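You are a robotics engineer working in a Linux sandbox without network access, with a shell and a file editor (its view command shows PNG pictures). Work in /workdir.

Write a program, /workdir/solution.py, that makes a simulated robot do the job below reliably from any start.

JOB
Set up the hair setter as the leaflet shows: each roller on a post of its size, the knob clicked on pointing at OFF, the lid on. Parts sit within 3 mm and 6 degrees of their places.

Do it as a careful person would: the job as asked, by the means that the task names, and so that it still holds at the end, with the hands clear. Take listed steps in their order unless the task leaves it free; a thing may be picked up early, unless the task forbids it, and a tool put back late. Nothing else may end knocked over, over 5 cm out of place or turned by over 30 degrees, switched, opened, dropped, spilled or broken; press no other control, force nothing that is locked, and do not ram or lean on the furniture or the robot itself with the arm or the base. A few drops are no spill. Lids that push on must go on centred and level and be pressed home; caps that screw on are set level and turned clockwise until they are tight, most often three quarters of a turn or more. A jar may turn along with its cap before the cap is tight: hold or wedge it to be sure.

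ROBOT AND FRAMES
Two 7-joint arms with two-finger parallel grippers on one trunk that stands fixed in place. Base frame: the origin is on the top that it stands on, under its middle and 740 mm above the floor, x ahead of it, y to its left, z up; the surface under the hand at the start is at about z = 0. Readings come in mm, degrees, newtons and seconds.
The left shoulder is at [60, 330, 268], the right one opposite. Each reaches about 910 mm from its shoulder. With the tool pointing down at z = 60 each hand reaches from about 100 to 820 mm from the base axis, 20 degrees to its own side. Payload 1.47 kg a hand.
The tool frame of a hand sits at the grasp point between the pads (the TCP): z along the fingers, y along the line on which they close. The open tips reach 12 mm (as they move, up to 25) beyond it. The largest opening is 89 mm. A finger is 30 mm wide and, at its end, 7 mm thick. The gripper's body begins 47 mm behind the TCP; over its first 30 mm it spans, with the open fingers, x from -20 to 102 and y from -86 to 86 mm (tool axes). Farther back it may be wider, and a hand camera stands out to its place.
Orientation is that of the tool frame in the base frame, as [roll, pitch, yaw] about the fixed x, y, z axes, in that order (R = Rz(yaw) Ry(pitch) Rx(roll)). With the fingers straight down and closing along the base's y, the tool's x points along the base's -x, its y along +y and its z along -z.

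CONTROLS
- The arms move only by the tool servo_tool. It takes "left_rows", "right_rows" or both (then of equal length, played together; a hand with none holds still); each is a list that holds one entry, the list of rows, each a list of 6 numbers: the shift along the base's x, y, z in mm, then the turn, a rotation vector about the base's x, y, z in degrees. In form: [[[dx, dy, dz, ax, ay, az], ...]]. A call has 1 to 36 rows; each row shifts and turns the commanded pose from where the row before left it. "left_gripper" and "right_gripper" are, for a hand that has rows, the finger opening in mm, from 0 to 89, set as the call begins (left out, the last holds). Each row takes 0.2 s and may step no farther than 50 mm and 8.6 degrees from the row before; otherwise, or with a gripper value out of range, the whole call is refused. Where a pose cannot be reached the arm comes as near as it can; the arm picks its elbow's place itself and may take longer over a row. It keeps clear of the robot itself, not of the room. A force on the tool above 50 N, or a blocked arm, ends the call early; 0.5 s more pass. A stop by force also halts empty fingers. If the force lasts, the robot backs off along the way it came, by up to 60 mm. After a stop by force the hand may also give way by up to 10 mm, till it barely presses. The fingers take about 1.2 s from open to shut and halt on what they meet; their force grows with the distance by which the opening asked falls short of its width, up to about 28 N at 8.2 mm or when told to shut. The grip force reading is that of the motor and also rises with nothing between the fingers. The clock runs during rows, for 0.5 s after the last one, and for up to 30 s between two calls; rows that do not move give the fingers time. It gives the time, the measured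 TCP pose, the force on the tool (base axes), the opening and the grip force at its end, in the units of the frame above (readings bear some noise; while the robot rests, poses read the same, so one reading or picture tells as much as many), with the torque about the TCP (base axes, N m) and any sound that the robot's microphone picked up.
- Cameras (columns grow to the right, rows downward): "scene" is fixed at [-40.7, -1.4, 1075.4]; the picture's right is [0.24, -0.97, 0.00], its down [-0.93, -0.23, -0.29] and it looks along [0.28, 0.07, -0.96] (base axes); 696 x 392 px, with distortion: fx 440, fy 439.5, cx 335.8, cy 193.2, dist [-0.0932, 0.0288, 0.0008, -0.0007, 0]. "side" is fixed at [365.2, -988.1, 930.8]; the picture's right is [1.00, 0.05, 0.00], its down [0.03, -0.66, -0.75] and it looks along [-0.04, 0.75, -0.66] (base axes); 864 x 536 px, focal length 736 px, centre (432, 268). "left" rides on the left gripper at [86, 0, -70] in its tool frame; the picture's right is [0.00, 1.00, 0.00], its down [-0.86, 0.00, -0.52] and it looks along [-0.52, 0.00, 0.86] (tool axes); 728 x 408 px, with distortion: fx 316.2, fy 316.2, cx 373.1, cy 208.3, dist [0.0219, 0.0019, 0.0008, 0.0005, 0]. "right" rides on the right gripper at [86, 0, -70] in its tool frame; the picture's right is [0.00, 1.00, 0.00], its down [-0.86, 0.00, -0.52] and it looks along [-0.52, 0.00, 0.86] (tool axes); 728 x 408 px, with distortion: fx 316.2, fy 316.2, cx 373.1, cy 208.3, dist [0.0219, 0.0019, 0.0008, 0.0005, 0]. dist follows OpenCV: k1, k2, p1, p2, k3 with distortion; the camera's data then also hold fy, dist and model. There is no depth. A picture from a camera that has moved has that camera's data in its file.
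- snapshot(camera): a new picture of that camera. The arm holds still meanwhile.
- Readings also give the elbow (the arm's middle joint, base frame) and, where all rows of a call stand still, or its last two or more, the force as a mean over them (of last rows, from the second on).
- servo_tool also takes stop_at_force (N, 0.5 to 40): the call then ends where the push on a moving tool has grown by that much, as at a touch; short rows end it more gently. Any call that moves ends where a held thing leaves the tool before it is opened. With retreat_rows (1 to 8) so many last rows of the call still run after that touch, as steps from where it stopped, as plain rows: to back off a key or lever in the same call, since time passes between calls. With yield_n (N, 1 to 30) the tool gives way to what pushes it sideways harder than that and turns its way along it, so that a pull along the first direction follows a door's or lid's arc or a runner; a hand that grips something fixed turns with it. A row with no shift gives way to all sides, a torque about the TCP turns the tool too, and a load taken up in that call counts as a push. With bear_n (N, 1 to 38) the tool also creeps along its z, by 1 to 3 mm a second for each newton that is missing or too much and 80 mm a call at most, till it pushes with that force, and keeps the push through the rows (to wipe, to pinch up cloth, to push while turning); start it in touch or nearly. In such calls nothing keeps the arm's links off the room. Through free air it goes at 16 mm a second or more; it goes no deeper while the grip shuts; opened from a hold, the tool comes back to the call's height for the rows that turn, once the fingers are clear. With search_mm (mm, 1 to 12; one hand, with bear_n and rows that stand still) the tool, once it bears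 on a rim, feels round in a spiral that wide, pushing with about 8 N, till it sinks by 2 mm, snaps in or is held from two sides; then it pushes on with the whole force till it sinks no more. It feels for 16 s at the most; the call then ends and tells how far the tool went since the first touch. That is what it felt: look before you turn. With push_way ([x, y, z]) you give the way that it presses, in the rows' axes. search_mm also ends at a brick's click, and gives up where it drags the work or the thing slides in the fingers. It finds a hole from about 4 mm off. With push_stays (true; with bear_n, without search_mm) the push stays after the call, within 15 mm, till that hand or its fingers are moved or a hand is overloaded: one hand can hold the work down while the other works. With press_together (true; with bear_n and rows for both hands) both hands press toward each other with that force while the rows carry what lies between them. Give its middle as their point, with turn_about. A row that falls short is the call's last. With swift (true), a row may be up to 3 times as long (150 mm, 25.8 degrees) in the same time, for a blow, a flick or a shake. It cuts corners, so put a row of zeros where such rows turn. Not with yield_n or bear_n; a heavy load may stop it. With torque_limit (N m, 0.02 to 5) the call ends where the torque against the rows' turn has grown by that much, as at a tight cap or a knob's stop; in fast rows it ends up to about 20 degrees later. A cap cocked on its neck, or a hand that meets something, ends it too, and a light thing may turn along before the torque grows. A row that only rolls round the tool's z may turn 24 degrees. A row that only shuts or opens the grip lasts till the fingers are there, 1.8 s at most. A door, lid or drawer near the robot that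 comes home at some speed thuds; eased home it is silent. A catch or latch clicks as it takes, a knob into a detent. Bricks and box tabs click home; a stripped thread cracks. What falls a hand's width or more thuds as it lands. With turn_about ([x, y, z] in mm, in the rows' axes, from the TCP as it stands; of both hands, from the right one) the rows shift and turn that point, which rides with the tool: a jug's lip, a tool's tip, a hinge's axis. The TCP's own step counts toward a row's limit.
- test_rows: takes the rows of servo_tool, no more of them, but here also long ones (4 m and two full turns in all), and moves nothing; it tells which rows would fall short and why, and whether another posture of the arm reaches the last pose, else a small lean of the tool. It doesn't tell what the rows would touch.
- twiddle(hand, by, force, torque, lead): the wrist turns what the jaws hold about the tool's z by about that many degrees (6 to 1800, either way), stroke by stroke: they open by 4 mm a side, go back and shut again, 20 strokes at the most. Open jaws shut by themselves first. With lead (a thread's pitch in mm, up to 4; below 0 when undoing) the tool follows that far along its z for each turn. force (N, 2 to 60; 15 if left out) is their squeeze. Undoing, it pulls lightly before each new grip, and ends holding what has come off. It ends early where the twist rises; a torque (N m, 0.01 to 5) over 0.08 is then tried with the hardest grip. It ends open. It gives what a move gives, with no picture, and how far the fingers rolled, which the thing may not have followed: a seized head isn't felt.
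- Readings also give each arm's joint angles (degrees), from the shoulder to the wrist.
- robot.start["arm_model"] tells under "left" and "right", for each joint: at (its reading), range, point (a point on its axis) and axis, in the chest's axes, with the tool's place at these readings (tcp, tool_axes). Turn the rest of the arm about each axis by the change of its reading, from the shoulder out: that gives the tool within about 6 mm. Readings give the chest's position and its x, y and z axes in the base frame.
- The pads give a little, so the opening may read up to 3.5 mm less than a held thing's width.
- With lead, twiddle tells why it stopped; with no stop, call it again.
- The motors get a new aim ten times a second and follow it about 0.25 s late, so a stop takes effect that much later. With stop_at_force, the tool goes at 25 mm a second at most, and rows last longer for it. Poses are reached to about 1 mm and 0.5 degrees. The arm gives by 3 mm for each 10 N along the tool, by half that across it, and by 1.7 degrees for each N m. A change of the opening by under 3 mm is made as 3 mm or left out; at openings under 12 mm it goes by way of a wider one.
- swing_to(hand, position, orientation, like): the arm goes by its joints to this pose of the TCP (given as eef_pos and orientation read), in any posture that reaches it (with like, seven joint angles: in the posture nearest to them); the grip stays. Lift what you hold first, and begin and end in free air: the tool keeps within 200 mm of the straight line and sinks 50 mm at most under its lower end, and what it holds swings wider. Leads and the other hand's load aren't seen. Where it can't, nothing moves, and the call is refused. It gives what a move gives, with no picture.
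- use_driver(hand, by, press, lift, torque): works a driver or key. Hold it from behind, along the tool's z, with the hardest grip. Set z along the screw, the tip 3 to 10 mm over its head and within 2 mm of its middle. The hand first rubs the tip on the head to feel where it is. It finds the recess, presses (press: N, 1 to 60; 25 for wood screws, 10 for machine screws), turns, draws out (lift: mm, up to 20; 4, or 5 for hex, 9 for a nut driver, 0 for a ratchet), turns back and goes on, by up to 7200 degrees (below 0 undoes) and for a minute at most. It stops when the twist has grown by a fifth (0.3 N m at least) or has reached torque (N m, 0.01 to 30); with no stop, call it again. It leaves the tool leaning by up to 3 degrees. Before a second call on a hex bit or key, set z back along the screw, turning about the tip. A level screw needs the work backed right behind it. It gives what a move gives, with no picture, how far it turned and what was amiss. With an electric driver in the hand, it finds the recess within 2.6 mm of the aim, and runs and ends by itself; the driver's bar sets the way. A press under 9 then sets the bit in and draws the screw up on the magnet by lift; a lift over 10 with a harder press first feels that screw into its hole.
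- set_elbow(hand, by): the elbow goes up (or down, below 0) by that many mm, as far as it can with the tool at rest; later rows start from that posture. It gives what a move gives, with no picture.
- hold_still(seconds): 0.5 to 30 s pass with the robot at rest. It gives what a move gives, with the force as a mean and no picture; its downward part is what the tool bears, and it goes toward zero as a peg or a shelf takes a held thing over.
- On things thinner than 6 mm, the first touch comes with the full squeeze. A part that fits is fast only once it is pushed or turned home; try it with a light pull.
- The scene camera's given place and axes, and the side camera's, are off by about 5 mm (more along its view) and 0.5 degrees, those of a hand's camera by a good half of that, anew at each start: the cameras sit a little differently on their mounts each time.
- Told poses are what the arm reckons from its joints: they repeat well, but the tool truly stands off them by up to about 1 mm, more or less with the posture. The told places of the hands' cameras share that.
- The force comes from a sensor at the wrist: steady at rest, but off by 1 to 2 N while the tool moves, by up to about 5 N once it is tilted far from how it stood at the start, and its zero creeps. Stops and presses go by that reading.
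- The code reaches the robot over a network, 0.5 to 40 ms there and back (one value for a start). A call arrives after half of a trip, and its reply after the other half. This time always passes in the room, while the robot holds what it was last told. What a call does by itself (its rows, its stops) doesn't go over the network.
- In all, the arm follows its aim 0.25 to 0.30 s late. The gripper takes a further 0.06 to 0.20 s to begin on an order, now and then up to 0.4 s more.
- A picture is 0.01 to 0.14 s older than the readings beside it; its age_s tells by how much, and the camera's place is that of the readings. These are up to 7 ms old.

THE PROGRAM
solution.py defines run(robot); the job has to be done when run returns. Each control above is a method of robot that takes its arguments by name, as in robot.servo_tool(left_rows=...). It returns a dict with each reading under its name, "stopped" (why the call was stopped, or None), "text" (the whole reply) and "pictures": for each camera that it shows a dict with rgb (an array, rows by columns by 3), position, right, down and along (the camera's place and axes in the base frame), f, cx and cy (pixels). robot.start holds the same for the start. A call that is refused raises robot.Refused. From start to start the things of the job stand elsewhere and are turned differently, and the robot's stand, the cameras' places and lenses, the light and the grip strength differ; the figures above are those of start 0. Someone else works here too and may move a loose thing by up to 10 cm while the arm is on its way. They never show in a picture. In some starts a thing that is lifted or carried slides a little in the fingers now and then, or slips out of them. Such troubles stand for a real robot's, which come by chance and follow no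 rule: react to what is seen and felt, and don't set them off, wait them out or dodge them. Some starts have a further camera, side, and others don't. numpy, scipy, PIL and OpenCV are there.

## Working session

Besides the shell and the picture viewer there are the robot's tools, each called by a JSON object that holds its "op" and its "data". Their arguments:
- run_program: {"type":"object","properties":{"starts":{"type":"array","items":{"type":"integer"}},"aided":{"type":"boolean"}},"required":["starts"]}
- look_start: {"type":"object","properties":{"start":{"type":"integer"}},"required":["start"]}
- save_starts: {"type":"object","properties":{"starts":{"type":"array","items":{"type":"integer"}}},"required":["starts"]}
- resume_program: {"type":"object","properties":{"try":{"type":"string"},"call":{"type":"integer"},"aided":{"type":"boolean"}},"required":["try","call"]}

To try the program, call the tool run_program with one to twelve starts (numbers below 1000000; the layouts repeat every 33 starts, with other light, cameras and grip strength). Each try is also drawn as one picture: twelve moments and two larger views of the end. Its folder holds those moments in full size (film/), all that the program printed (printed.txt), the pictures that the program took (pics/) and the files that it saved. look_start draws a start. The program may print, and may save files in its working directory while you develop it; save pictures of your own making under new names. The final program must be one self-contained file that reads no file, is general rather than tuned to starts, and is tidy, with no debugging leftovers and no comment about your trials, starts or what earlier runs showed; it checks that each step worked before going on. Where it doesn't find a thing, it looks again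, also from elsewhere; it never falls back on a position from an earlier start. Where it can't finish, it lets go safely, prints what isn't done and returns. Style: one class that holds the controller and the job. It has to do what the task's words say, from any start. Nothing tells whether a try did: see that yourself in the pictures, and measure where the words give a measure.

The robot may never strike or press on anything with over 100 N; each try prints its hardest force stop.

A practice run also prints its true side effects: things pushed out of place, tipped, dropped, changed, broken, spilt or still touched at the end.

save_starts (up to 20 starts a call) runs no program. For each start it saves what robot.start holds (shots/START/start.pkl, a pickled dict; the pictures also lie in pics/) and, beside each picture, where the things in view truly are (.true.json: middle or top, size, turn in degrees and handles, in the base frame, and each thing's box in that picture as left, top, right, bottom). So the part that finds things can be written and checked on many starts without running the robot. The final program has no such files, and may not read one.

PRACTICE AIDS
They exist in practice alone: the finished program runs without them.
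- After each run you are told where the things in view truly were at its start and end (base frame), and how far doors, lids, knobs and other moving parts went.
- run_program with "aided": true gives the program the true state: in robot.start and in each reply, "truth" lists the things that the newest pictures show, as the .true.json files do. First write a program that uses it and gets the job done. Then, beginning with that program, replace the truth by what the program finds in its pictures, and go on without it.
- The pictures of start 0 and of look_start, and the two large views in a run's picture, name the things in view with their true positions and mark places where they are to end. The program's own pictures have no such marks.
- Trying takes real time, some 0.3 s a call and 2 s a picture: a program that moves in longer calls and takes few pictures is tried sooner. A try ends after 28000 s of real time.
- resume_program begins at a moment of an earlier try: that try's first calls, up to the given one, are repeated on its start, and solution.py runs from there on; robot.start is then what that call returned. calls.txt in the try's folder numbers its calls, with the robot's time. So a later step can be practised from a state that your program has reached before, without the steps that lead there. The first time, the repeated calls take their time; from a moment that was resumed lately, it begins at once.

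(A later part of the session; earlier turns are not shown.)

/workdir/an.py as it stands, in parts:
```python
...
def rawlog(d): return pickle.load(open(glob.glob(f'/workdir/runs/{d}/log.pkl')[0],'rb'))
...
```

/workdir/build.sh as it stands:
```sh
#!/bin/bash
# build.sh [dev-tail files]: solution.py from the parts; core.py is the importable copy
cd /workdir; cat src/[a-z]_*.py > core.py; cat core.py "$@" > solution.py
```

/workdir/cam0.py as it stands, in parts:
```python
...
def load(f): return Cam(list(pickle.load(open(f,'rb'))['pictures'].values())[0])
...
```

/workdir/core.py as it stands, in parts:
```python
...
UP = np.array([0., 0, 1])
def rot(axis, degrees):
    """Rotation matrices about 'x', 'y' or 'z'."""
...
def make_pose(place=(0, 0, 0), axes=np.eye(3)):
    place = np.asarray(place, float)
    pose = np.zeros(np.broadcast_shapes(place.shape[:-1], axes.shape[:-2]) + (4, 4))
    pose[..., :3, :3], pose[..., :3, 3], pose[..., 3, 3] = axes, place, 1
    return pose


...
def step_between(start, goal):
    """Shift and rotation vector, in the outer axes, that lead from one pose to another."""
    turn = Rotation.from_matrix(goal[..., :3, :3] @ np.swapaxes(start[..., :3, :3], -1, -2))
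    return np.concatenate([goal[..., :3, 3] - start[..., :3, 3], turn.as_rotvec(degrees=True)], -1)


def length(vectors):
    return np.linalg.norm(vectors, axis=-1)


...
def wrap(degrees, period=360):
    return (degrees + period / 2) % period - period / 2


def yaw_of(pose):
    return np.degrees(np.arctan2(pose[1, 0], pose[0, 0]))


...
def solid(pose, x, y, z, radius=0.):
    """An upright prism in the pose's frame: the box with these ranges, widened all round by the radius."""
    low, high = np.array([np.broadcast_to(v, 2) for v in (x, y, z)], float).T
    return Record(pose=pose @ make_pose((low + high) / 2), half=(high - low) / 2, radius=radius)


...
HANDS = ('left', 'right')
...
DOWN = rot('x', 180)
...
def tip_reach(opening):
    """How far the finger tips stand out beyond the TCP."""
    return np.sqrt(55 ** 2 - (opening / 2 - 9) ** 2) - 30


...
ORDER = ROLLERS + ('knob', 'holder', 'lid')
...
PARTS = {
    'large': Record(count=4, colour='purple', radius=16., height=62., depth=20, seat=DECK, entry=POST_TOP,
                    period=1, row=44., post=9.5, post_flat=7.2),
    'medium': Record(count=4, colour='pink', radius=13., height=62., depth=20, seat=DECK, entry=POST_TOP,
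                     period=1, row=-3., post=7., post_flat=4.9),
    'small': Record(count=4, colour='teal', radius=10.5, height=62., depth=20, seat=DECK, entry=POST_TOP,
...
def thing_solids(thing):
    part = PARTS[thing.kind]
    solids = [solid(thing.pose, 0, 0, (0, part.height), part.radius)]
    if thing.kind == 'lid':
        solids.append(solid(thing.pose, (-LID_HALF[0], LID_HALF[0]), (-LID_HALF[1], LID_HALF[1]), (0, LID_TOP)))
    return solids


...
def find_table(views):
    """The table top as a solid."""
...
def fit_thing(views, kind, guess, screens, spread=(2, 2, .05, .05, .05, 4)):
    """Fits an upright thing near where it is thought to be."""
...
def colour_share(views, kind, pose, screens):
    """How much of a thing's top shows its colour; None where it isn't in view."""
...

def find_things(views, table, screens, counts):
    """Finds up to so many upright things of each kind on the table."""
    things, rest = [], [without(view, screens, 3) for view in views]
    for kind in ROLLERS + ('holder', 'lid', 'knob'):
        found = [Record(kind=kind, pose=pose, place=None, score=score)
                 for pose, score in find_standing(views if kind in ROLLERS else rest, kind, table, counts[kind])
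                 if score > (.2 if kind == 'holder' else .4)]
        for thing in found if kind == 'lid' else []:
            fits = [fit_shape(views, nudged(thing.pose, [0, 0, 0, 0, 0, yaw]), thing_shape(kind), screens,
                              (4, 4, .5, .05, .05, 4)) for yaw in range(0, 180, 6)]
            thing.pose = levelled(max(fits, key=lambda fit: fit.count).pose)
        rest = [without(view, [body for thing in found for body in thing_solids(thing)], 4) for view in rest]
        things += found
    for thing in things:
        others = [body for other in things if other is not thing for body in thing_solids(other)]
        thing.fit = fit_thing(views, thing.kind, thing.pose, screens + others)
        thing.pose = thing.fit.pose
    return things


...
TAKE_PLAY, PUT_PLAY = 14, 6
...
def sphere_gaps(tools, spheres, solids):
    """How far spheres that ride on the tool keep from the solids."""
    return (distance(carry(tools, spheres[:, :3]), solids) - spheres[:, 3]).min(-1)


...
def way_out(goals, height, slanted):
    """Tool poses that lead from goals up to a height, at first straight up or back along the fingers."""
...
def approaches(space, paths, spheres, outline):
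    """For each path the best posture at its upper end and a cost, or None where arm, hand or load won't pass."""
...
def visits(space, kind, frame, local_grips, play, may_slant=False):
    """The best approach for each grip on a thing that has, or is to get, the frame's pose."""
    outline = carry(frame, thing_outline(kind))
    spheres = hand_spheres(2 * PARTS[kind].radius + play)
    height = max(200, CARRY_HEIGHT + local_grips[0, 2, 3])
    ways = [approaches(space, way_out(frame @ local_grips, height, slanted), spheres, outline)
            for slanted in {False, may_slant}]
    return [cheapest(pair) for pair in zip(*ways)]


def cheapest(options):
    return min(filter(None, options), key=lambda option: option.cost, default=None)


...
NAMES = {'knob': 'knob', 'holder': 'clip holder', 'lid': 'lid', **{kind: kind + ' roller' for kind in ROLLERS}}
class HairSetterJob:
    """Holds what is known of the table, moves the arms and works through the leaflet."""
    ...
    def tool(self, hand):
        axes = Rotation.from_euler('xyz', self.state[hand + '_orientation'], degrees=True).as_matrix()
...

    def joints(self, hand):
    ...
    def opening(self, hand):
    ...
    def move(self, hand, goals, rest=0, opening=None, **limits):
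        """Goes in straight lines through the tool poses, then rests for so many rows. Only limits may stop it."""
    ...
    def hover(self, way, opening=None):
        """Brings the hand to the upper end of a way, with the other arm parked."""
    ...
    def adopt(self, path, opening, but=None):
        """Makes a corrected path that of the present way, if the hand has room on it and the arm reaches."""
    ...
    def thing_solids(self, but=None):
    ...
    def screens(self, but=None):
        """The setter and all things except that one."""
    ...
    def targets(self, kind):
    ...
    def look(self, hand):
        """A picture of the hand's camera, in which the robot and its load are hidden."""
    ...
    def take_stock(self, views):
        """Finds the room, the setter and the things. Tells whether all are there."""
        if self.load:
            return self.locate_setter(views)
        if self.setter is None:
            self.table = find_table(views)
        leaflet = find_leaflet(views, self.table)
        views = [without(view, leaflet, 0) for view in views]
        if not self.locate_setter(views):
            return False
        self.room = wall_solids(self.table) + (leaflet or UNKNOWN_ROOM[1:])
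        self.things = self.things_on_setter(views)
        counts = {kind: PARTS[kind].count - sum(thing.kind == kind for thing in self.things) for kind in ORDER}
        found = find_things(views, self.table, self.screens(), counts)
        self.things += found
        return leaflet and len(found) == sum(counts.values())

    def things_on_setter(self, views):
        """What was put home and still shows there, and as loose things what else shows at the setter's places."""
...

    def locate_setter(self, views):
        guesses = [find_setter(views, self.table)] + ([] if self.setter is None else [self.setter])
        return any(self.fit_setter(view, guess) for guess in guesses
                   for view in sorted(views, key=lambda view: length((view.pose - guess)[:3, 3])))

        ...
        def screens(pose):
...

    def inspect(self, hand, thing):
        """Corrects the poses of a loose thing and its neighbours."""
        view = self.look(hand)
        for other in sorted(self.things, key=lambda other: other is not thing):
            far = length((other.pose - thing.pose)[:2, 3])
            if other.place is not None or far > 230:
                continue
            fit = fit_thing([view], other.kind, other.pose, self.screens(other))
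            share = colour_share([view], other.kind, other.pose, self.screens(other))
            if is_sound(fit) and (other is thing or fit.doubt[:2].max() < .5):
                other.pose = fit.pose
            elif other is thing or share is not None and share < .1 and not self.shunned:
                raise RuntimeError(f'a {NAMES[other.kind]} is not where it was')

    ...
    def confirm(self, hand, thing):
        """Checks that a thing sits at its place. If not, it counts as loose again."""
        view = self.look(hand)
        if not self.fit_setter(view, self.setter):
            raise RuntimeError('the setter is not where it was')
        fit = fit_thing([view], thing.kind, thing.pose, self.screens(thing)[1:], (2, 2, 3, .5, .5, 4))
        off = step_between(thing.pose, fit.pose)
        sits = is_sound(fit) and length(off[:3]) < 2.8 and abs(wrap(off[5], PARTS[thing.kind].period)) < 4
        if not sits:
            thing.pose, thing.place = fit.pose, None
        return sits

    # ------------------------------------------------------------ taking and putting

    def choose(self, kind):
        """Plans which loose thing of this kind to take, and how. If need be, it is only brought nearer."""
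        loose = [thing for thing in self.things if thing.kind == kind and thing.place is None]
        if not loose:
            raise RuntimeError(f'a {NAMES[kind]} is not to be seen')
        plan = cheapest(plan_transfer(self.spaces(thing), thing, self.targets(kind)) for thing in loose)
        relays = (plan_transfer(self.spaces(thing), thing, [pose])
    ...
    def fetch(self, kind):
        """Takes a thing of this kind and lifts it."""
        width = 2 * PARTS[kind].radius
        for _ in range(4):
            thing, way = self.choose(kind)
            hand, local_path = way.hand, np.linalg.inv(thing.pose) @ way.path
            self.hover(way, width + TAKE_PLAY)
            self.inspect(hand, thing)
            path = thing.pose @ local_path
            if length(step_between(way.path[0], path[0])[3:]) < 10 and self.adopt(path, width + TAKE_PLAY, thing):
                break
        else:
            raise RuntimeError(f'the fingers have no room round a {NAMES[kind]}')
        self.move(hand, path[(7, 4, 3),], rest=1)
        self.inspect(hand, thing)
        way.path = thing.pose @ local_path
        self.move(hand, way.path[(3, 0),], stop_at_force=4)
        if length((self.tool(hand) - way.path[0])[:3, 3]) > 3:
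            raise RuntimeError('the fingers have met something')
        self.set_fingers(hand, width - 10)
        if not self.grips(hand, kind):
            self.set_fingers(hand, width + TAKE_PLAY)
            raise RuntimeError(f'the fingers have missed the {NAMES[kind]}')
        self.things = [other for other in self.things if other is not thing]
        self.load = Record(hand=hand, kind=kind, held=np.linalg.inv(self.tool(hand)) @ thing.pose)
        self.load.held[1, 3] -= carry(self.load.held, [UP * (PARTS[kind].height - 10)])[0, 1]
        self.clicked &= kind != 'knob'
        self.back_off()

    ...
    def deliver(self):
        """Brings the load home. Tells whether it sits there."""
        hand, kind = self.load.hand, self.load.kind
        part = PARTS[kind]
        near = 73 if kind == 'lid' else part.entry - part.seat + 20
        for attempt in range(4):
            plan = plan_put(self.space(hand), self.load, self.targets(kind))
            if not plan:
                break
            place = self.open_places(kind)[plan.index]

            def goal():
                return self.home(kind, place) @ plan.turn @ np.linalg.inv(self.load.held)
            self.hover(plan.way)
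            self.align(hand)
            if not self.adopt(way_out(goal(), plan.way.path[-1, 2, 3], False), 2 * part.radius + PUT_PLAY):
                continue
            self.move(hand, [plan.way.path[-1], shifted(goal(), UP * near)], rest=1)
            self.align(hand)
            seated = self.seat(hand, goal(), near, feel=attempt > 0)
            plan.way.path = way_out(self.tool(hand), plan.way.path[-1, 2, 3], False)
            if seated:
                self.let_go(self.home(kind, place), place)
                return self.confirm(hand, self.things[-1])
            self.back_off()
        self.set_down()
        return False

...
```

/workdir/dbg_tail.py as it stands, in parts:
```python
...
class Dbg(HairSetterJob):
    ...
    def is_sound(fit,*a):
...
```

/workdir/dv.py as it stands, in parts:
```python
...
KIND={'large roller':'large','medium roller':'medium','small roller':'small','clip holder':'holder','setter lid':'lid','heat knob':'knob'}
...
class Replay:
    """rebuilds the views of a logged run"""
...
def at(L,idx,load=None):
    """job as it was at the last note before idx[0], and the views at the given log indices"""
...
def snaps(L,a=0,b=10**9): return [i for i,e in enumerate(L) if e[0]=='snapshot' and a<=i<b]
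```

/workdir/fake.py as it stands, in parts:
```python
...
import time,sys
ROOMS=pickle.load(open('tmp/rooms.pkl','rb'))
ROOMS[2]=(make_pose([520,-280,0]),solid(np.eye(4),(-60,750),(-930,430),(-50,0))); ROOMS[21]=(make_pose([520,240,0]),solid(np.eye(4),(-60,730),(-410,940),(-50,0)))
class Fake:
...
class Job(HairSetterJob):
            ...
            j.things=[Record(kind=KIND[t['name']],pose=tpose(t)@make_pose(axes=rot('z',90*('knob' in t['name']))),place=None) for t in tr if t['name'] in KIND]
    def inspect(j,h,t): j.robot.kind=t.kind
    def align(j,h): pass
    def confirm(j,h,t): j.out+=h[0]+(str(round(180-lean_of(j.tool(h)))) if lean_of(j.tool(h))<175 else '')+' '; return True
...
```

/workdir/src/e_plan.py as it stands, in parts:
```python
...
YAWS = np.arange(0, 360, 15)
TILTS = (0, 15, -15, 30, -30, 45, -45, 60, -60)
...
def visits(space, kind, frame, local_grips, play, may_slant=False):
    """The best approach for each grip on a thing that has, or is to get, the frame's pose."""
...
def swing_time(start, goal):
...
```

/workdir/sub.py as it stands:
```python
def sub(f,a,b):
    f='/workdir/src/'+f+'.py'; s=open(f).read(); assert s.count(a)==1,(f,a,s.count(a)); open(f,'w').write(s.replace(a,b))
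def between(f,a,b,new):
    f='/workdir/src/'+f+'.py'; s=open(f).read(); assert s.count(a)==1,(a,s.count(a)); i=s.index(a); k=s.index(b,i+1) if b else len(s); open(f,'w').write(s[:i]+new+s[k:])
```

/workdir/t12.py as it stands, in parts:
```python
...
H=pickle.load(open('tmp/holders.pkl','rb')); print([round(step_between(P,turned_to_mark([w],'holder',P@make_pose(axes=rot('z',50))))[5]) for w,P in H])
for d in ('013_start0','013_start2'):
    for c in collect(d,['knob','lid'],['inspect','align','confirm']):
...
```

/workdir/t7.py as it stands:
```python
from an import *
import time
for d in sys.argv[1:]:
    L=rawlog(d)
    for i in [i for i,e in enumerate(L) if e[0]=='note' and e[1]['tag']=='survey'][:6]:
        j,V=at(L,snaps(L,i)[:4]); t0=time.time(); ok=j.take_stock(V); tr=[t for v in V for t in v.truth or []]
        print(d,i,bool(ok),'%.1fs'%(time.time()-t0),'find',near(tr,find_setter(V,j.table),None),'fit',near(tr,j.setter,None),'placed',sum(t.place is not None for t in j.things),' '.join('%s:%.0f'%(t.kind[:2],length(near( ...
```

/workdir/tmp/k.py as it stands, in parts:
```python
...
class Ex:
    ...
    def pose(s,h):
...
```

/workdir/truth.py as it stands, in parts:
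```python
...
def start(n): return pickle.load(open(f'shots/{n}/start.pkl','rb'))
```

```bash
cd /workdir && export OMP_NUM_THREADS=1; python - <<'EOF'
from sub import *
between('f_job',"        self.things = self.things_on_setter(views)","    def locate_setter",'''        self.things = [thing for thing in self.things if thing.place is not None and not self.has_gone(views, thing)]
        self.things += find_things(views, self.table, self.screens(), self.missing())
        for kind, count in self.missing().items():
            self.things += [Record(kind=kind, pose=pose, place=None) for pose in self.targets(kind)
                            if count and shows_at(views, kind, pose)][:count]
        return leaflet and not any(self.missing().values())

    def missing(self):
        return {kind: PARTS[kind].count - sum(thing.kind == kind for thing in self.things) for kind in ORDER}

    def has_gone(self, views, thing):
        """Whether the views show that a roller or the holder is no longer where it was."""
        covered = any(other.kind == 'lid' and other.pose[2, 3] > 20 for other in self.things)
        share = colour_share(views, thing.kind, thing.pose, self.screens(thing))
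        return PARTS[thing.kind].colour != 'brown' and not covered and share is not None and share < .1

''')
between('f_job',"    def inspect","    def align",'''    def inspect(self, hand, thing):
        """Corrects the poses of a loose thing and its neighbours."""
        view = self.look(hand)
        for other in sorted(self.things, key=lambda other: other is not thing):
            if other.place is None and length((other.pose - thing.pose)[:2, 3]) < 230:
                fit = fit_thing([view], other.kind, other.pose, self.screens(other))
                if is_sound(fit) and (other is thing or fit.doubt[:2].max() < .5):
                    other.pose = fit.pose
                elif other is thing or self.has_gone([view], other) and not self.shunned:
                    raise RuntimeError(f'a {NAMES[other.kind]} is not where it was')

''')
between('f_job',"        fit = fit_thing([view], thing.kind, thing.pose, self.screens(thing)[1:]","    # ------------------------------------------------------------ taking",'''        fit = fit_thing([view], thing.kind, thing.pose, self.screens(thing)[1:], (2, 2, 3, 1, 1, 4))
        off = step_between(thing.pose, fit.pose)
        lean, turn = {'lid': (1.6, 3), 'knob': (4, 3.5)}.get(thing.kind, (4, 180))
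        if is_sound(fit) and length(off[:2]) < 2.5 and abs(off[2]) < 3 and length(off[3:5]) < lean and abs(off[5]) <= turn:
            return True
        thing.pose, thing.place = fit.pose if is_sound(fit) else thing.pose, None
        return False

''')
sub('f_job',"""            hand, local_path = way.hand, np.linalg.inv(thing.pose) @ way.path
            self.hover(way, width + TAKE_PLAY)
            self.inspect(hand, thing)
            path = thing.pose @ local_path
            if length(step_between(way.path[0], path[0])[3:]) < 10 and self.adopt(path, width + TAKE_PLAY, thing):
                break
""","""            hand, planned, path = way.hand, thing.pose, way.path
            self.hover(way, width + TAKE_PLAY)
            self.inspect(hand, thing)
            if (length(step_between(planned, thing.pose)[3:]) < 10
                    and self.adopt(axis_change(planned, thing.pose) @ path, width + TAKE_PLAY, thing)):
                break
""")
sub('f_job',"""        self.move(hand, path[(7, 4, 3),], rest=1)
        self.inspect(hand, thing)
        way.path = thing.pose @ local_path
""","""        self.move(hand, way.path[(7, 4, 3),], rest=1)
        self.inspect(hand, thing)
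        way.path = axis_change(planned, thing.pose) @ path
""")
sub('f_job',"near = 73 if kind == 'lid' else part.entry - part.seat + 20","near = part.entry - part.seat + 20")
sub('a_geom','''def length(vectors):''','''def axis_change(start, goal):
    """The least motion that brings one pose's origin and z axis onto those of another, nearby pose."""
    turn = Rotation.from_rotvec(np.cross(start[:3, 2], goal[:3, 2])).as_matrix()
    return make_pose(goal[:3, 3], turn) @ make_pose(-start[:3, 3])


def length(vectors):''')
sub('d_fit','''def find_things(''','''def shows_at(views, kind, pose):
    return ((colour_share(views, kind, pose, []) or 0) > .6
            and any(is_sound(fit_thing([view], kind, pose, []), .75) for view in views))


def find_things(''')
sub('e_plan','''    ways = [approaches(space, way_out(frame @ local_grips, height, slanted), spheres, outline)
            for slanted in {False, may_slant}]
    return [cheapest(pair) for pair in zip(*ways)]
''','''    fitting = sphere_gaps(local_grips, spheres, thing_solids(Record(kind=kind, pose=np.eye(4)))) > -.5
    ways = [approaches(space, way_out(frame @ local_grips, height, slanted), spheres, outline)
            for slanted in {False, may_slant}]
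    return [cheapest(pair) if fits else None for fits, *pair in zip(fitting, *ways)]
''')
EOF
./build.sh rec.py dbg_tail.py; python - <<'EOF'
from an import *
L=rawlog('013_start2'); j,V=at(L,snaps(L)[:4]); R=pickle.load(open('tmp/rooms.pkl','rb')); R[2]=(make_pose([550,-175,0],rot('z',5)),find_table(V)); pickle.dump(R,open('tmp/rooms.pkl','wb'))
s=open('fake.py').read().replace("ROOMS[2]=(make_pose([520,-280,0]),solid(np.eye(4),(-60,750),(-930,430),(-50,0))); ",""); open('fake.py','w').write(s)
EOF
python t7.py 013_start2 | head -1; (timeout 560 python fake.py 2 5 9 15 21 25 29 1 4 12 20 3 7 &  timeout 560 python fake.py 8 10 13 14 16 17 18 19 23 24 26 27 28; wait)
```

```text
013_start2 3 True 6.7s find [-2.9 -0.9  0.   0.   0.   1. ] fit [-5.3 -1.1 -0.3 -0.1  0.1 -0.2] placed 0 la:4 la:4 la:4 la:5 me:4 me:5 me:4 me:4 sm:5 sm:3 sm:5 sm:5 ho:6 li:6 kn:6
2 cpu 26 swings 37 69s l l r r r r r r r r r r15 r r r15 r 
8 cpu 31 swings 42 78s l l l l15 l r r r30 r r r r15 r15 l r15 r 
5 cpu 19 swings 35 67s l l l l l l l l l l l l15 l30 l l l 
10 cpu 23 swings 38 70s l l r r r r r r r r r r15 r r r15 r 
Looking again: no hand reaches the knob.
Looking again: no hand reaches the knob.
Looking again: no hand reaches the knob.
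Looking again: no hand reaches the knob.
Looking again: no hand reaches the knob.
Looking again: no hand reaches the knob.
Looking again: no hand reaches the knob.
Looking again: no hand reaches the knob.
Not done: the knob has not clicked.
Not done: 1 x clip holder not in place.
Not done: 1 x lid not in place.
9 cpu 26 swings 41 99s l l l l15 l l l r15 l l l l15 l15 
13 cpu 23 swings 41 73s l l l15 l30 l l l r r r r l l30 l l r 
15 cpu 25 swings 38 81s l l r r r r r15 r15 r r r r15 r30 r r r 
14 cpu 26 swings 42 79s l l l15 l30 l l r r r r r l l15 l l r 
21 cpu 21 swings 40 76s l l l l l l l15 l15 l l l l r15 r r r15 
16 cpu 34 swings 47 95s r r15 l l15 l r r r15 r r r15 r15 l15 l l r 
25 cpu 24 swings 39 78s l l l l l l l l15 l l l r r30 r r r 
17 cpu 24 swings 40 69s r r r15 l l l l l15 l l l l l15 l l r 
29 cpu 27 swings 39 82s l l l l l l l l l l l l15 l15 l r30 r 
18 cpu 24 swings 44 81s l l r r15 r r r r r r r r l l l r 
1 cpu 27 swings 49 91s l l r r15 r l l15 l30 l l l r r15 r l r 
19 cpu 29 swings 38 79s l l l r30 r r r r r r r r r15 r r30 r 
4 cpu 23 swings 44 83s l l l l15 l l r r30 r r r r15 l l l r 
23 cpu 26 swings 42 81s l l l15 l30 l l l r r r r r15 l l r15 r 
12 cpu 25 swings 43 76s l l l15 l30 l l r l15 l l l l l l l15 r 
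24 cpu 30 swings 39 74s r r r15 r30 r r r r r r r r l15 l r r 
20 cpu 29 swings 45 81s l l15 l15 l30 l r r15 r15 r r r l l15 l l r 
26 cpu 24 swings 37 67s l l l l15 l l l l l l l l15 l l l15 r 
3 cpu 26 swings 41 73s l l r l30 l l l15 l30 l l l l15 r r r15 r 
27 cpu 27 swings 44 75s l l l15 l15 l l l r r r r l l l l15 r 
7 cpu 32 swings 38 68s l l r r r r r r15 r r r r r15 r r30 r 
28 cpu 31 swings 39 68s l r r r15 r r r r r r r r r r r30 r 
```

```bash
cd /workdir && export OMP_NUM_THREADS=1; python - <<'EOF'
from sub import *
between('f_job',"        part = PARTS['knob']\n","        if not plan:\n            raise RuntimeError('no hand","        plan = plan_press(self.spaces(knob), knob.pose)\n")
s=open('src/e_plan.py').read().rstrip('\n')+'''


def plan_press(spaces, pose):
    """The cheapest way to set the shut finger tips on the knob, or else their edge on its middle; or None."""
    part = PARTS['knob']
    for tilt in TILTS[:5]:
        touch = make_pose(UP * part.height, DOWN @ rot('y', tilt)) @ make_pose([14 * np.sign(tilt), 0, -tip_reach(0)])
        touches = make_pose(axes=rot('z', YAWS)) @ touch
        plan = cheapest(Record(cost=space.toll + way.cost + 6 * swing_time(space.joints, way.joints), way=way)
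                        for space in spaces for way in visits(space, 'knob', pose, touches, -2 * part.radius) if way)
        if plan:
            return plan
    return None


'''
open('src/e_plan.py','w').write(s)
EOF
./build.sh rec.py dbg_tail.py;  (timeout 560 python fake.py 9 30 31 &  timeout 560 python fake.py 32 6 22; wait)
```

```text
9 cpu 29 swings 43 96s l l l l15 l l l r15 l l l l15 l15 l15 l15 l 
32 cpu 29 swings 44 90s l l l l15 l l r r15 r r l l30 l l r15 r 
30 cpu 21 swings 40 73s l l l l15 l l l l l l l r r r r r 
Looking again: the arm has no free way.
6 cpu 37 swings 60 131s l l l15 l15 l r r30 l15 l l r r30 l15 l RELAY l r 
31 cpu 24 swings 42 86s l l l15 l15 l l l r r r l l l l l15 r 
22 cpu 31 swings 38 68s l l r r15 r r r15 r15 r r r r30 r15 r r r 
```

{"op": "run_program", "data": {"starts": [9,6,11,22,1,29], "aided": true}}

```text
start 9: the program ran to its end; ended at 552 s after 400 calls; force stops 0; side effects: none; picture: runs/014_start9/film.png
truly, at the start (base frame, mm): hair setter base middle [287.0, 177.0, 46.0], turned -178.0 degrees; large roller middle [384.0, 579.0, 31.0], turned 33.0 degrees; large roller middle [543.0, 625.0, 31.0], turned -120.0 degrees; large roller middle [105.0, 493.0, 31.0], turned -76.0 degrees; large roller middle [67.0, 602.0, 31.0], turned -100.0 degrees; medium roller middle [212.0, 649.0, 31.0], turned -171.0 degrees; medium roller middle [208.0, 343.0, 31.0], turned 75.0 degrees; medium roller middle [251.0, 594.0, 31.0], turned 42.0 degrees; medium roller middle [236.0, 702.0, 31.0], turned -99.0 degrees; small roller middle [171.0, 463.0, 31.0], turned -166.0 degrees; small roller middle [436.0, 596.0, 31.0], turned 44.0 degrees; small roller middle [311.0, 405.0, 31.0],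 turned 63.0 degrees; small roller middle [308.0, 479.0, 31.0], turned -69.0 degrees; clip holder middle [97.0, 9.0, 21.0], turned -154.0 degrees; setter lid middle [349.0, -91.0, 48.0], turned -66.0 degrees; heat knob middle [47.0, 125.0, 9.0], turned 16.0 degrees
truly, at the end (base frame, mm): hair setter base middle [287.0, 177.0, 46.0], turned -178.0 degrees; large roller middle [348.0, 134.0, 73.0], turned -56.0 degrees; large roller middle [393.0, 135.0, 73.0], turned 122.0 degrees; large roller middle [255.0, 132.0, 73.0], turned -135.0 degrees; large roller middle [302.0, 133.0, 73.0], turned -174.0 degrees; medium roller middle [346.0, 182.0, 73.0], turned 176.0 degrees; medium roller middle [253.0, 179.0, 73.0], turned 16.0 degrees; medium roller middle [392.0, 183.0, 73.0], turned -91.0 degrees; medium roller middle [300.0, 180.0, 73.0], turned -158.0 degrees; small roller middle [253.0, 221.0, 73.0], turned 75.0 degrees; small roller middle [391.0, 225.0, 73.0], turned -45.0 degrees; small roller middle [299.0, 222.0, 73.0], turned 19.0 degrees; small roller middle [345.0, 224.0, 73.0], turned -113.0 degrees; clip holder middle [185.0, 134.0, 63.0], turned -179.0 degrees; setter lid middle [323.0, 178.0, 90.0], turned 2.0 degrees; heat knob middle [183.0, 214.0, 52.0], turned -180.0 degrees
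Looking again: it found no way there; nothing moved.
  survey at 463 371.6
  survey at 489 400.4
  step without progress 511 ['knob']
  step without progress 556 ['knob']
t 551.8 real 544

start 6: the program ran to its end; ended at 781 s after 511 calls; force stops 0; side effects: none; picture: runs/014_start6/film.png
truly, at the start (base frame, mm): hair setter base middle [290.0, -69.0, 46.0], turned -97.0 degrees; large roller middle [412.0, 252.0, 31.0], turned -22.0 degrees; large roller middle [361.0, 386.0, 31.0], turned -90.0 degrees; large roller middle [158.0, 178.0, 31.0], turned -78.0 degrees; large roller middle [154.0, 437.0, 31.0], turned 177.0 degrees; medium roller middle [24.0, 189.0, 31.0], turned -116.0 degrees; medium roller middle [291.0, 125.0, 31.0], turned -2.0 degrees; medium roller middle [122.0, 236.0, 31.0], turned 55.0 degrees; medium roller middle [269.0, 309.0, 31.0], turned 49.0 degrees; small roller middle [79.0, 14.0, 31.0], turned -80.0 degrees; small roller middle [223.0, 238.0, 31.0], turned 154.0 degrees; small roller middle [287.0, 194.0, 31.0], turned -89.0 degrees; small roller middle [269.0, 240.0, 31.0], turned 78.0 degrees; clip holder middle [92.0, -129.0, 21.0], turned 147.0 degrees; setter lid middle [402.0, -447.0, 48.0], turned -102.0 degrees; heat knob middle [192.0, -403.0, 9.0], turned 86.0 degrees
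truly, at the end (base frame, mm): hair setter base middle [290.0, -69.0, 46.0], turned -97.0 degrees; large roller middle [347.0, 30.0, 73.0], turned -44.0 degrees; large roller middle [341.0, -15.0, 73.0], turned -156.0 degrees; large roller middle [330.0, -107.0, 73.0], turned -145.0 degrees; large roller middle [336.0, -62.0, 73.0], turned 50.0 degrees; medium roller middle [294.0, -9.0, 73.0], turned -108.0 degrees; medium roller middle [300.0, 35.0, 73.0], turned -9.0 degrees; medium roller middle [283.0, -101.0, 73.0], turned 63.0 degrees; medium roller middle [289.0, -55.0, 73.0], turned -48.0 degrees; small roller middle [248.0, -50.0, 73.0], turned -101.0 degrees; small roller middle [242.0, -96.0, 73.0], turned 103.0 degrees; small roller middle [253.0, -5.0, 73.0], turned -140.0 degrees; small roller middle [258.0, 41.0, 73.0], turned 71.0 degrees; clip holder middle [318.0, -177.0, 63.0], turned -97.0 degrees; setter lid middle [295.0, -32.0, 90.0], turned -97.0 degrees; heat knob middle [238.0, -166.0, 52.0], turned -96.0 degrees
Looking again: a small roller is not where it was.
  survey at 443 353.5
Looking again: a small roller is not where it was.
  survey at 468 386.5
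Looking again: a small roller is not where it was.
  survey at 493 418.0
Looking again: a small roller is not where it was.
  survey at 518 451.2
Looking again: the arm does not reach.
  survey at 573 514.7
Looking again: the arm does not reach.
  survey at 596 549.2
Looking again: the arm does not reach.
  survey at 619 582.5
Looking again: the arm does not reach.
  survey at 642 616.3
Looking again: a knob is not where it was.
  survey at 669 654.3
t 781.0 real 756

start 11: the program ran to its end; ended at 459 s after 341 calls; force stops 0; side effects: none; picture: runs/014_start11/film.png
truly, at the start (base frame, mm): hair setter base middle [336.0, -122.0, 46.0], turned -92.0 degrees; large roller middle [405.0, 69.0, 31.0], turned -80.0 degrees; large roller middle [250.0, 295.0, 31.0], turned -110.0 degrees; large roller middle [100.0, 160.0, 31.0], turned -6.0 degrees; large roller middle [254.0, 433.0, 31.0], turned -163.0 degrees; medium roller middle [182.0, 174.0, 31.0], turned -27.0 degrees; medium roller middle [273.0, 83.0, 31.0], turned -72.0 degrees; medium roller middle [302.0, 232.0, 31.0], turned 34.0 degrees; medium roller middle [184.0, 235.0, 31.0], turned 63.0 degrees; small roller middle [83.0, -39.0, 31.0], turned 161.0 degrees; small roller middle [426.0, 207.0, 31.0], turned 117.0 degrees; small roller middle [279.0, 130.0, 31.0], turned -152.0 degrees; small roller middle [373.0, 148.0, 31.0], turned -4.0 degrees; clip holder middle [159.0, -16.0, 21.0], turned -129.0 degrees; setter lid middle [419.0, -441.0, 48.0], turned 176.0 degrees; heat knob middle [300.0, -297.0, 9.0], turned -101.0 degrees
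truly, at the end (base frame, mm): hair setter base middle [336.0, -122.0, 46.0], turned -92.0 degrees; large roller middle [384.0, -19.0, 73.0], turned -82.0 degrees; large roller middle [383.0, -64.0, 73.0], turned -157.0 degrees; large roller middle [379.0, -156.0, 73.0], turned -38.0 degrees; large roller middle [381.0, -110.0, 73.0], turned 76.0 degrees; medium roller middle [333.0, -155.0, 73.0], turned -106.0 degrees; medium roller middle [337.0, -17.0, 73.0], turned -89.0 degrees; medium roller middle [333.0, -109.0, 73.0], turned -10.0 degrees; medium roller middle [336.0, -62.0, 73.0], turned -29.0 degrees; small roller middle [292.0, -107.0, 73.0], turned -156.0 degrees; small roller middle [295.0, -16.0, 73.0], turned 41.0 degrees; small roller middle [290.0, -153.0, 73.0], turned -142.0 degrees; small roller middle [293.0, -61.0, 73.0], turned -36.0 degrees; clip holder middle [373.0, -227.0, 63.0], turned -93.0 degrees; setter lid middle [338.0, -85.0, 90.0], turned -92.0 degrees; heat knob middle [293.0, -223.0, 52.0], turned -92.0 degrees
t 459.2 real 462

start 22: the program ran to its end; ended at 589 s after 272 calls; force stops 0; side effects: none; picture: runs/014_start22/film.png
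truly, at the start (base frame, mm): hair setter base middle [310.0, -81.0, 46.0], turned -14.0 degrees; large roller middle [435.0, 124.0, 31.0], turned -76.0 degrees; large roller middle [300.0, 270.0, 31.0], turned 100.0 degrees; large roller middle [90.0, 52.0, 31.0], turned 60.0 degrees; large roller middle [235.0, 307.0, 31.0], turned -47.0 degrees; medium roller middle [113.0, 139.0, 31.0], turned -77.0 degrees; medium roller middle [450.0, 68.0, 31.0], turned -104.0 degrees; medium roller middle [237.0, 248.0, 31.0], turned 89.0 degrees; medium roller middle [242.0, 391.0, 31.0], turned -156.0 degrees; small roller middle [87.0, -8.0, 31.0], turned 101.0 degrees; small roller middle [359.0, 182.0, 31.0], turned -49.0 degrees; small roller middle [269.0, 111.0, 31.0], turned -79.0 degrees; small roller middle [396.0, 66.0, 31.0], turned -70.0 degrees; clip holder middle [323.0, -280.0, 21.0], turned -143.0 degrees; setter lid middle [434.0, -467.0, 48.0], turned -50.0 degrees; heat knob middle [257.0, -446.0, 9.0], turned 165.0 degrees
truly, at the end (base frame, mm): hair setter base middle [310.0, -81.0, 46.0], turned -14.0 degrees; large roller middle [393.0, 165.0, 16.0], turned -128.0 degrees; large roller middle [263.0, -25.0, 73.0], turned 27.0 degrees; large roller middle [308.0, -35.0, 73.0], turned -1.0 degrees; large roller middle [352.0, -47.0, 73.0], turned -152.0 degrees; medium roller middle [113.0, 139.0, 31.0], turned -77.0 degrees; medium roller middle [450.0, 68.0, 31.0], turned -104.0 degrees; medium roller middle [237.0, 248.0, 31.0], turned 89.0 degrees; medium roller middle [242.0, 391.0, 31.0], turned -156.0 degrees; small roller middle [87.0, -8.0, 31.0], turned 101.0 degrees; small roller middle [352.0, 187.0, 31.0], turned -49.0 degrees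; small roller middle [269.0, 111.0, 31.0], turned -79.0 degrees; small roller middle [396.0, 66.0, 31.0], turned -70.0 degrees; clip holder middle [323.0, -280.0, 21.0], turned -143.0 degrees; setter lid middle [434.0, -467.0, 48.0], turned -50.0 degrees; heat knob middle [257.0, -446.0, 9.0], turned 165.0 degrees
Looking again: the large roller has left the fingers.
  survey at 40 40.6
Looking again: a large roller is not where it was.
  survey at 66 91.1
Looking again: a large roller is not where it was.
  survey at 92 146.3
Looking again: a large roller is not where it was.
  survey at 118 197.6
Looking again: a large roller is not where it was.
  survey at 144 256.1
Looking again: a large roller is not where it was.
  survey at 215 335.1
Looking again: there is no way to bring a large roller home.
  survey at 305 415.1
Looking again: there is no way to bring a large roller home.
  survey at 318 438.2
Looking again: there is no way to bring a large roller home.
  survey at 331 460.4
Looking again: there is no way to bring a large roller home.
  survey at 344 482.4
Looking again: there is no way to bring a large roller home.
  survey at 357 504.6
Looking again: there is no way to bring a large roller home.
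  survey at 370 527.2
Looking again: there is no way to bring a large roller home.
  survey at 383 548.7
Looking again: there is no way to bring a large roller home.
Not done: 1 x large roller not in place.
Not done: 4 x medium roller not in place.
Not done: 4 x small roller not in place.
Not done: 1 x knob not in place.
Not done: 1 x clip holder not in place.
Not done: 1 x lid not in place.
t 589.5 real 580

start 1: the program ran to its end; ended at 481 s after 355 calls; force stops 0; side effects: none; picture: runs/014_start1/film.png
truly, at the start (base frame, mm): hair setter base middle [227.0, -30.0, 46.0], turned 171.0 degrees; large roller middle [376.0, 127.0, 31.0], turned -52.0 degrees; large roller middle [439.0, 314.0, 31.0], turned 140.0 degrees; large roller middle [211.0, 239.0, 31.0], turned -107.0 degrees; large roller middle [232.0, 418.0, 31.0], turned -175.0 degrees; medium roller middle [77.0, 238.0, 31.0], turned 16.0 degrees; medium roller middle [255.0, 119.0, 31.0], turned -20.0 degrees; medium roller middle [271.0, 359.0, 31.0], turned 62.0 degrees; medium roller middle [289.0, 522.0, 31.0], turned -16.0 degrees; small roller middle [216.0, 179.0, 31.0], turned 31.0 degrees; small roller middle [369.0, 289.0, 31.0], turned -95.0 degrees; small roller middle [284.0, 274.0, 31.0], turned -76.0 degrees; small roller middle [430.0, 167.0, 31.0], turned 27.0 degrees; clip holder middle [233.0, -250.0, 21.0], turned 42.0 degrees; setter lid middle [426.0, -388.0, 48.0], turned 10.0 degrees; heat knob middle [276.0, -406.0, 9.0], turned -165.0 degrees
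truly, at the end (base frame, mm): hair setter base middle [227.0, -30.0, 46.0], turned 171.0 degrees; large roller middle [279.0, -83.0, 73.0], turned -93.0 degrees; large roller middle [324.0, -90.0, 73.0], turned 116.0 degrees; large roller middle [233.0, -75.0, 73.0], turned -161.0 degrees; large roller middle [188.0, -68.0, 73.0], turned 161.0 degrees; medium roller middle [195.0, -21.0, 73.0], turned -23.0 degrees; medium roller middle [331.0, -44.0, 73.0], turned -58.0 degrees; medium roller middle [240.0, -29.0, 73.0], turned 70.0 degrees; medium roller middle [286.0, -37.0, 73.0], turned 170.0 degrees; small roller middle [202.0, 20.0, 73.0], turned 51.0 degrees; small roller middle [292.0, 5.0, 73.0], turned -133.0 degrees; small roller middle [248.0, 12.0, 73.0], turned -85.0 degrees; small roller middle [338.0, -3.0, 73.0], turned 3.0 degrees; clip holder middle [118.0, -54.0, 63.0], turned 172.0 degrees; setter lid middle [263.0, -35.0, 90.0], turned -9.0 degrees; heat knob middle [132.0, 26.0, 52.0], turned 171.0 degrees
Looking again: a large roller is not where it was.
  survey at 112 87.8
t 480.6 real 466

start 29: the program ran to its end; ended at 446 s after 326 calls; force stops 0; side effects: none; picture: runs/014_start29/film.png
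truly, at the start (base frame, mm): hair setter base middle [249.0, -20.0, 46.0], turned 24.0 degrees; large roller middle [385.0, 151.0, 31.0], turned -107.0 degrees; large roller middle [490.0, 393.0, 31.0], turned 15.0 degrees; large roller middle [281.0, 312.0, 31.0], turned -7.0 degrees; large roller middle [324.0, 440.0, 31.0], turned 123.0 degrees; medium roller middle [426.0, 334.0, 31.0], turned -57.0 degrees; medium roller middle [441.0, 179.0, 31.0], turned -54.0 degrees; medium roller middle [376.0, 385.0, 31.0], turned -70.0 degrees; medium roller middle [371.0, 492.0, 31.0], turned -39.0 degrees; small roller middle [157.0, 230.0, 31.0], turned -136.0 degrees; small roller middle [381.0, 226.0, 31.0], turned 152.0 degrees; small roller middle [218.0, 160.0, 31.0], turned -86.0 degrees; small roller middle [415.0, 280.0, 31.0], turned -103.0 degrees; clip holder middle [72.0, -221.0, 21.0], turned -12.0 degrees; setter lid middle [341.0, -327.0, 48.0], turned 100.0 degrees; heat knob middle [171.0, -240.0, 9.0], turned 34.0 degrees
truly, at the end (base frame, mm): hair setter base middle [249.0, -20.0, 46.0], turned 24.0 degrees; large roller middle [262.0, 34.0, 73.0], turned -159.0 degrees; large roller middle [219.0, 15.0, 73.0], turned -6.0 degrees; large roller middle [135.0, -22.0, 73.0], turned -28.0 degrees; large roller middle [177.0, -3.0, 73.0], turned 101.0 degrees; medium roller middle [196.0, -46.0, 73.0], turned -121.0 degrees; medium roller middle [281.0, -9.0, 73.0], turned -90.0 degrees; medium roller middle [238.0, -28.0, 73.0], turned -106.0 degrees; medium roller middle [154.0, -65.0, 73.0], turned 150.0 degrees; small roller middle [213.0, -85.0, 73.0], turned -157.0 degrees; small roller middle [170.0, -103.0, 73.0], turned 56.0 degrees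; small roller middle [255.0, -67.0, 73.0], turned -92.0 degrees; small roller middle [298.0, -48.0, 73.0], turned -153.0 degrees; clip holder middle [327.0, 58.0, 63.0], turned 25.0 degrees; setter lid middle [216.0, -34.0, 90.0], turned -156.0 degrees; heat knob middle [359.0, -15.0, 52.0], turned 24.0 degrees
t 446.1 real 447
```

```bash
cd /workdir && export OMP_NUM_THREADS=1; cat > trouble.py <<'EOF'
from an import *
for d in sys.argv[1:]:
    L=rawlog(d); j=HairSetterJob(Replay(L)); prev={}; 
    for i,(n,a,v,_) in enumerate(L):
        if 'left_eef_pos' not in v: continue
        j.state=v
        if v.get('stopped') and 'as much as was asked' not in v['stopped']: print(d,i,v['stopped'][:150],[l for l in v['text'].split('\n') if l.startswith('heard')])
        if 'truth' not in v: continue
        for h in HANDS:
            if v[h+'_grip_force']>10 and j.opening(h)>15:
                T=j.tool(h); t=min([t for t in v['truth'] if t['name'] in KIND],key=lambda t:length(np.array(t['centre'])+[0,0,20]-T[:3,3]))
                r=np.r_[(np.array(t['centre'])-T[:3,3])@T[:3,:3],t['tilt'],wrap(t['yaw']-yaw_of(T))]
                if h in prev and length(r[:3]-prev[h][:3])>2.2: print(d,i,n,'slide',t['name'],prev[h].round(1),r.round(1),T[2,3])
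                prev[h]=r
            else: prev.pop(h,0)
EOF
python trouble.py 014_start{9,6,11,22,1,29} 013_start{0,2}; python an.py 014_start22 33 41; python - <<'EOF'
from an import *
L=rawlog('014_start22')
for i in (37,38,39,41): print([t for t in L[i][2].get('truth',[]) if 'large' in t['name'] and t['centre'][0]>350])
print(L[38][2]['text'].split('\n')[-3:])
EOF
python an.py 014_start9 440 560 | grep -v "snapshot\|fit_setter\|gripper" | cut -c1-140
```

```text
014_start22 38 stopped in row 6 (left hand): the held thing left the tool; the commanded pose is now the measured one []
013_start2 868 stopped in row 1 (left hand): the force on the tool passed its limit at 54 N (the readings are from after the stop); the commanded pose is now the mea []
013_start2 886 stopped in row 1 (left hand): the force on the tool passed its limit at 54 N (the readings are from after the stop); the commanded pose is now the mea []
013_start2 904 stopped in row 1 (left hand): the force on the tool passed its limit at 56 N (the readings are from after the stop); the commanded pose is now the mea []
013_start2 922 stopped in row 1 (left hand): the force on the tool passed its limit at 57 N (the readings are from after the stop); the commanded pose is now the mea []
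36 servo l 36.6 {'stop_at_force': 4} [435.5, 123.5, 66.6] 45.6  
37 servo l 38.1 {'left_gripper': 22.0} [435.3, 123.4, 66.4] 32.1  
38 servo l 39.6  [435.0, 123.7, 179.9] 21.6  : the held thing left the tool; the commanded p
39 servo l 40.6  [435.5, 123.4, 204.7] 21.6  
[{'name': 'large roller', 'centre': [435.0, 124.0, 31.0], 'size': [32.0, 32.0, 62.0], 'yaw': -76.0, 'tilt': 0, 'foot_top_z': [0.0, 62.0]}]
[{'name': 'large roller', 'centre': [393.0, 165.0, 16.0], 'size': [32.0, 32.0, 62.0], 'yaw': -128.0, 'tilt': 90, 'foot_top_z': [-6.0, 38.0]}]
[{'name': 'large roller', 'centre': [393.0, 165.0, 16.0], 'size': [32.0, 32.0, 62.0], 'yaw': -128.0, 'tilt': 90, 'foot_top_z': [-6.0, 38.0]}]
[{'name': 'large roller', 'centre': [393.0, 165.0, 16.0], 'size': [32.0, 32.0, 62.0], 'yaw': -128.0, 'tilt': 90, 'foot_top_z': [-6.0, 38.0]}]
['chest position: [0.1, -0.0, 268.0]', 'chest axes: [[1.0, 0.0, 0.0], [0.0, 1.0, 0.0], [0.0, 0.0, 1.0]]', 'stopped in row 6 (left hand): the held thing left the tool; the commanded pose is now the measured one']
441 servo l 351.8 {'stop_at_force': 5} [252.8, 216.6, 108.9] 20.3  : the force on the tool changed by as much as w
443 servo l 354.6  [252.5, 217.0, 205.0] 26.8  
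446     confirm small 1.00 87 [-0.5  1.2 -0.2  0.  -0.3  0. ]
449 swing l 362.8  [42.7, 123.7, 199.7] 43.7  
450 servo l 363.8  [42.9, 123.7, 199.9] 43.7  
452     inspect knob 0.91 77 [ 0.5 -0.1 -0.   0.   0.   1.1]
455 servo l 365.9  [43.0, 123.2, 67.1] 43.7  
457     inspect knob 0.92 78 [ 0.6 -0.2 -0.   0.  -0.   1.9]
459 servo l 368.2 {'stop_at_force': 4} [43.8, 123.4, 31.5] 43.7  
461 servo l 371.6  [43.7, 123.4, 200.6] 29.9  
462 swing_to {'refused': 'it found no way there; nothing moved'}
465 swing r 376.6  [336.4, -250.5, 515.2] 31.7  
472 swing r 386.7  [231.5, -329.7, 790.7] 16.4  
473 swing l 392.4  [188.0, 213.7, 200.0] 29.9  
474 servo l 393.4  [187.9, 213.7, 199.9] 29.9  
476     align knob 0.94 51 [-0.5  0.6 -0.6 -0.1  0.1  1.1]
479 servo l 395.2  [186.3, 214.5, 105.2] 29.9  
481     align knob 0.91 49 [-0.1  0.7 -0.1  0.4  0.   1.7]
483 servo l 397.5 {'stop_at_force': 5} [186.9, 214.4, 75.0] 29.9  : the force on the tool changed by as much as w
485 servo l 400.4  [186.9, 214.4, 200.4] 35.9  
488     confirm knob 1.00 85 [-0.7  0.2  1.  -0.1  0.1  0.2]
490 swing l 403.2  [336.9, 249.6, 515.3] 35.9  
495 swing r 411.1  [337.2, -250.6, 515.2] 16.4  
502 swing r 424.3  [232.2, -330.0, 790.3] 15.6  
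504 swing l 428.3  [174.1, 213.7, 199.8] 0.0  
505 servo l 429.2  [173.7, 213.7, 200.4] 0.0  
506 servo l 430.5  [173.7, 212.9, 124.1] 0.0  
509     confirm knob 0.81 30 [ -1.    0.1   0.9  -0.3  -0.  -91.6]
510 servo l 432.1  [173.8, 213.5, 200.8] 0.0  
513 swing l 442.1  [181.7, 209.7, 199.8] 44.5  
514 servo l 443.0  [181.6, 209.9, 199.6] 44.5  
516     inspect knob 0.96 82 [-0.1  1.1  0.9 -0.2  0.2  0.1]
518 swing l 445.5  [178.2, 207.7, 200.3] 44.5  
519 servo l 446.4  [179.6, 208.1, 199.3] 44.5  
521     inspect knob 0.99 84 [ 0.1  0.4  0.9 -0.2  0.2 -0.7]
524 servo l 448.2  [178.1, 208.2, 113.0] 44.5  
526     inspect knob 0.93 79 [ 0.4  0.3  0.9 -0.2  0.2 -1.4]
528 servo l 450.5 {'stop_at_force': 4} [179.5, 207.0, 77.8] 44.5  
530 servo l 453.5  [179.5, 206.6, 200.3] 29.9  
531 swing l 454.4  [178.5, 205.9, 199.8] 29.9  
532 servo l 455.3  [178.9, 207.6, 200.8] 29.9  
534     align knob 1.00 62 [ 0.6  1.2  0.8 -0.1  0.1  0.1]
537 servo l 457.1  [179.0, 206.9, 107.0] 29.9  
539     align knob 0.98 61 [ 0.4  0.7  1.   0.3 -0.1 -0.8]
541 servo l 459.5 {'stop_at_force': 5} [179.3, 206.8, 77.7] 29.9  : the force on the tool changed by as much as w
543 servo l 463.1  [178.7, 206.5, 199.9] 35.9  
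546     confirm knob 1.00 85 [-0.5  0.6  2.4  0.   0.5  0.2]
549 swing l 466.3  [182.1, 222.4, 199.7] 0.0  
550 servo l 467.2  [182.3, 221.2, 200.6] 0.0  
551 servo l 468.6  [181.8, 222.8, 124.0] 0.0  
554     confirm knob 0.78 29 [ -0.5   1.1   1.6  -0.4   0.2 169.5]
555 servo l 470.2  [182.7, 221.8, 199.8] 0.0  
558 swing l 481.1  [189.9, 220.0, 199.8] 43.7  
559 servo l 482.1  [188.8, 219.6, 199.9] 43.7  
```

```bash
cd /workdir && export OMP_NUM_THREADS=1; python an.py 014_start6 430 444 | grep -v "snapshot\|fit_setter\|gripper" | cut -c1-140;  python an.py 014_start6 444 680 | grep "inspect" | cut -c1-140; python - <<'EOF'
from an import *
L=rawlog('014_start6'); j=HairSetterJob(Replay(L))
for i,(n,a,v,_) in enumerate(L):
    if 'left_eef_pos' in v: j.state=v
    if n=='test_rows' and 'short' in v['text']: h=list(a)[0][:-5]; print(i,h,j.state[h+'_eef_pos'],j.state[h+'_orientation'],j.joints(h),v['text'][:400])
EOF
```

```text
430     confirm small 0.91 94 [-0.6 -0.2 -1.3 -0.3  0.2  0. ]
433 swing r 349.0  [117.5, 14.4, 202.8] 34.8  
434 servo r 350.0  [116.8, 13.4, 203.0] 34.8  
436     inspect small 1.00 28 [-0.1  0.3  0.   0.   0.   0. ]
439 servo r 351.9  [104.8, 13.8, 94.4] 34.8  
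441     inspect small 1.00 11 [0.2 0.1 0.  0.  0.  0. ]
442 servo r 353.5  [117.5, 14.4, 203.1] 34.8  
461     inspect small 1.00 28 [-0.8  0.2  0.   0.   0.   0. ]
466     inspect small 1.00 11 [-0.7  0.3  0.   0.   0.   0. ]
486     inspect small 1.00 30 [-0.3  0.1  0.   0.   0.   0. ]
491     inspect small 1.00 11 [-0.8  0.3  0.   0.   0.   0. ]
511     inspect small 1.00 28 [-1.  0.  0.  0.  0.  0.]
516     inspect small 1.00 11 [-1.3  0.3  0.   0.   0.   0. ]
536     inspect small 0.97 65 [-0.8  0.2  0.   0.   0.   0. ]
541     inspect small 0.84 32 [-1.4  0.1  0.   0.   0.   0. ]
570     inspect knob 0.92 78 [-1.9  0.3  0.  -0.  -0.  -0.3]
593     inspect knob 0.93 79 [-1.6  0.2  0.  -0.  -0.   0.2]
616     inspect knob 0.93 79 [-2.4  0.1  0.  -0.  -0.  -0. ]
639     inspect knob 1.00 85 [-2.2  0.4  0.  -0.  -0.   1.1]
662     inspect knob 1.00 85 [-2.8  0.3  0.  -0.  -0.  -0.1]
667     inspect knob 0.02 2 [-57.9 -32.4   0.    0.    0.  130.9]
572 left [201.8, -385.3, 199.5] [180.0, -15.0, -120.0] [-62.8  51.8 -26.8  52.3  11.6  67.8  38.7] left hand would fall short: row 7 (row 7: the arm would meet the robot's body; short by 15.0 mm and 0.0 degrees; no clear posture reaches the last pose from here; it does with the tool turned by [-26.0, 15.0, 0.0] degrees about the base axes)
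595 left [200.5, -384.8, 200.0] [-179.9, -15.0, -117.9] [-74.3  48.5  -3.4  54.1  -8.   66.3  44.1] left hand would fall short: row 7 (row 7: the arm would meet the robot's body; short by 16.0 mm and 0.0 degrees; no clear posture reaches the last pose from here; it does with the tool turned by [-27.0, 14.0, 0.0] degrees about the base axes)
618 left [200.9, -385.1, 201.0] [179.9, -15.5, -117.8] [-50.8  59.9 -57.4  52.7  40.1  72.2  26.1] left hand would fall short: row 7 (row 7: the arm would meet the robot's body; short by 16.0 mm and 0.0 degrees; no clear posture reaches the last pose from here; it does with the tool turned by [-26.0, 14.0, 0.0] degrees about the base axes)
641 left [191.9, -398.3, 200.6] [179.7, -15.1, -101.8] [-66.5  51.3 -23.3  52.8  13.2  64.6  18.2] left hand would fall short: row 7 (row 7: the arm would meet the robot's body; short by 19.0 mm and 0.0 degrees; no clear posture reaches the last pose from here; it does with the tool turned by [-17.0, 24.0, -5.0] degrees about the base axes)
```

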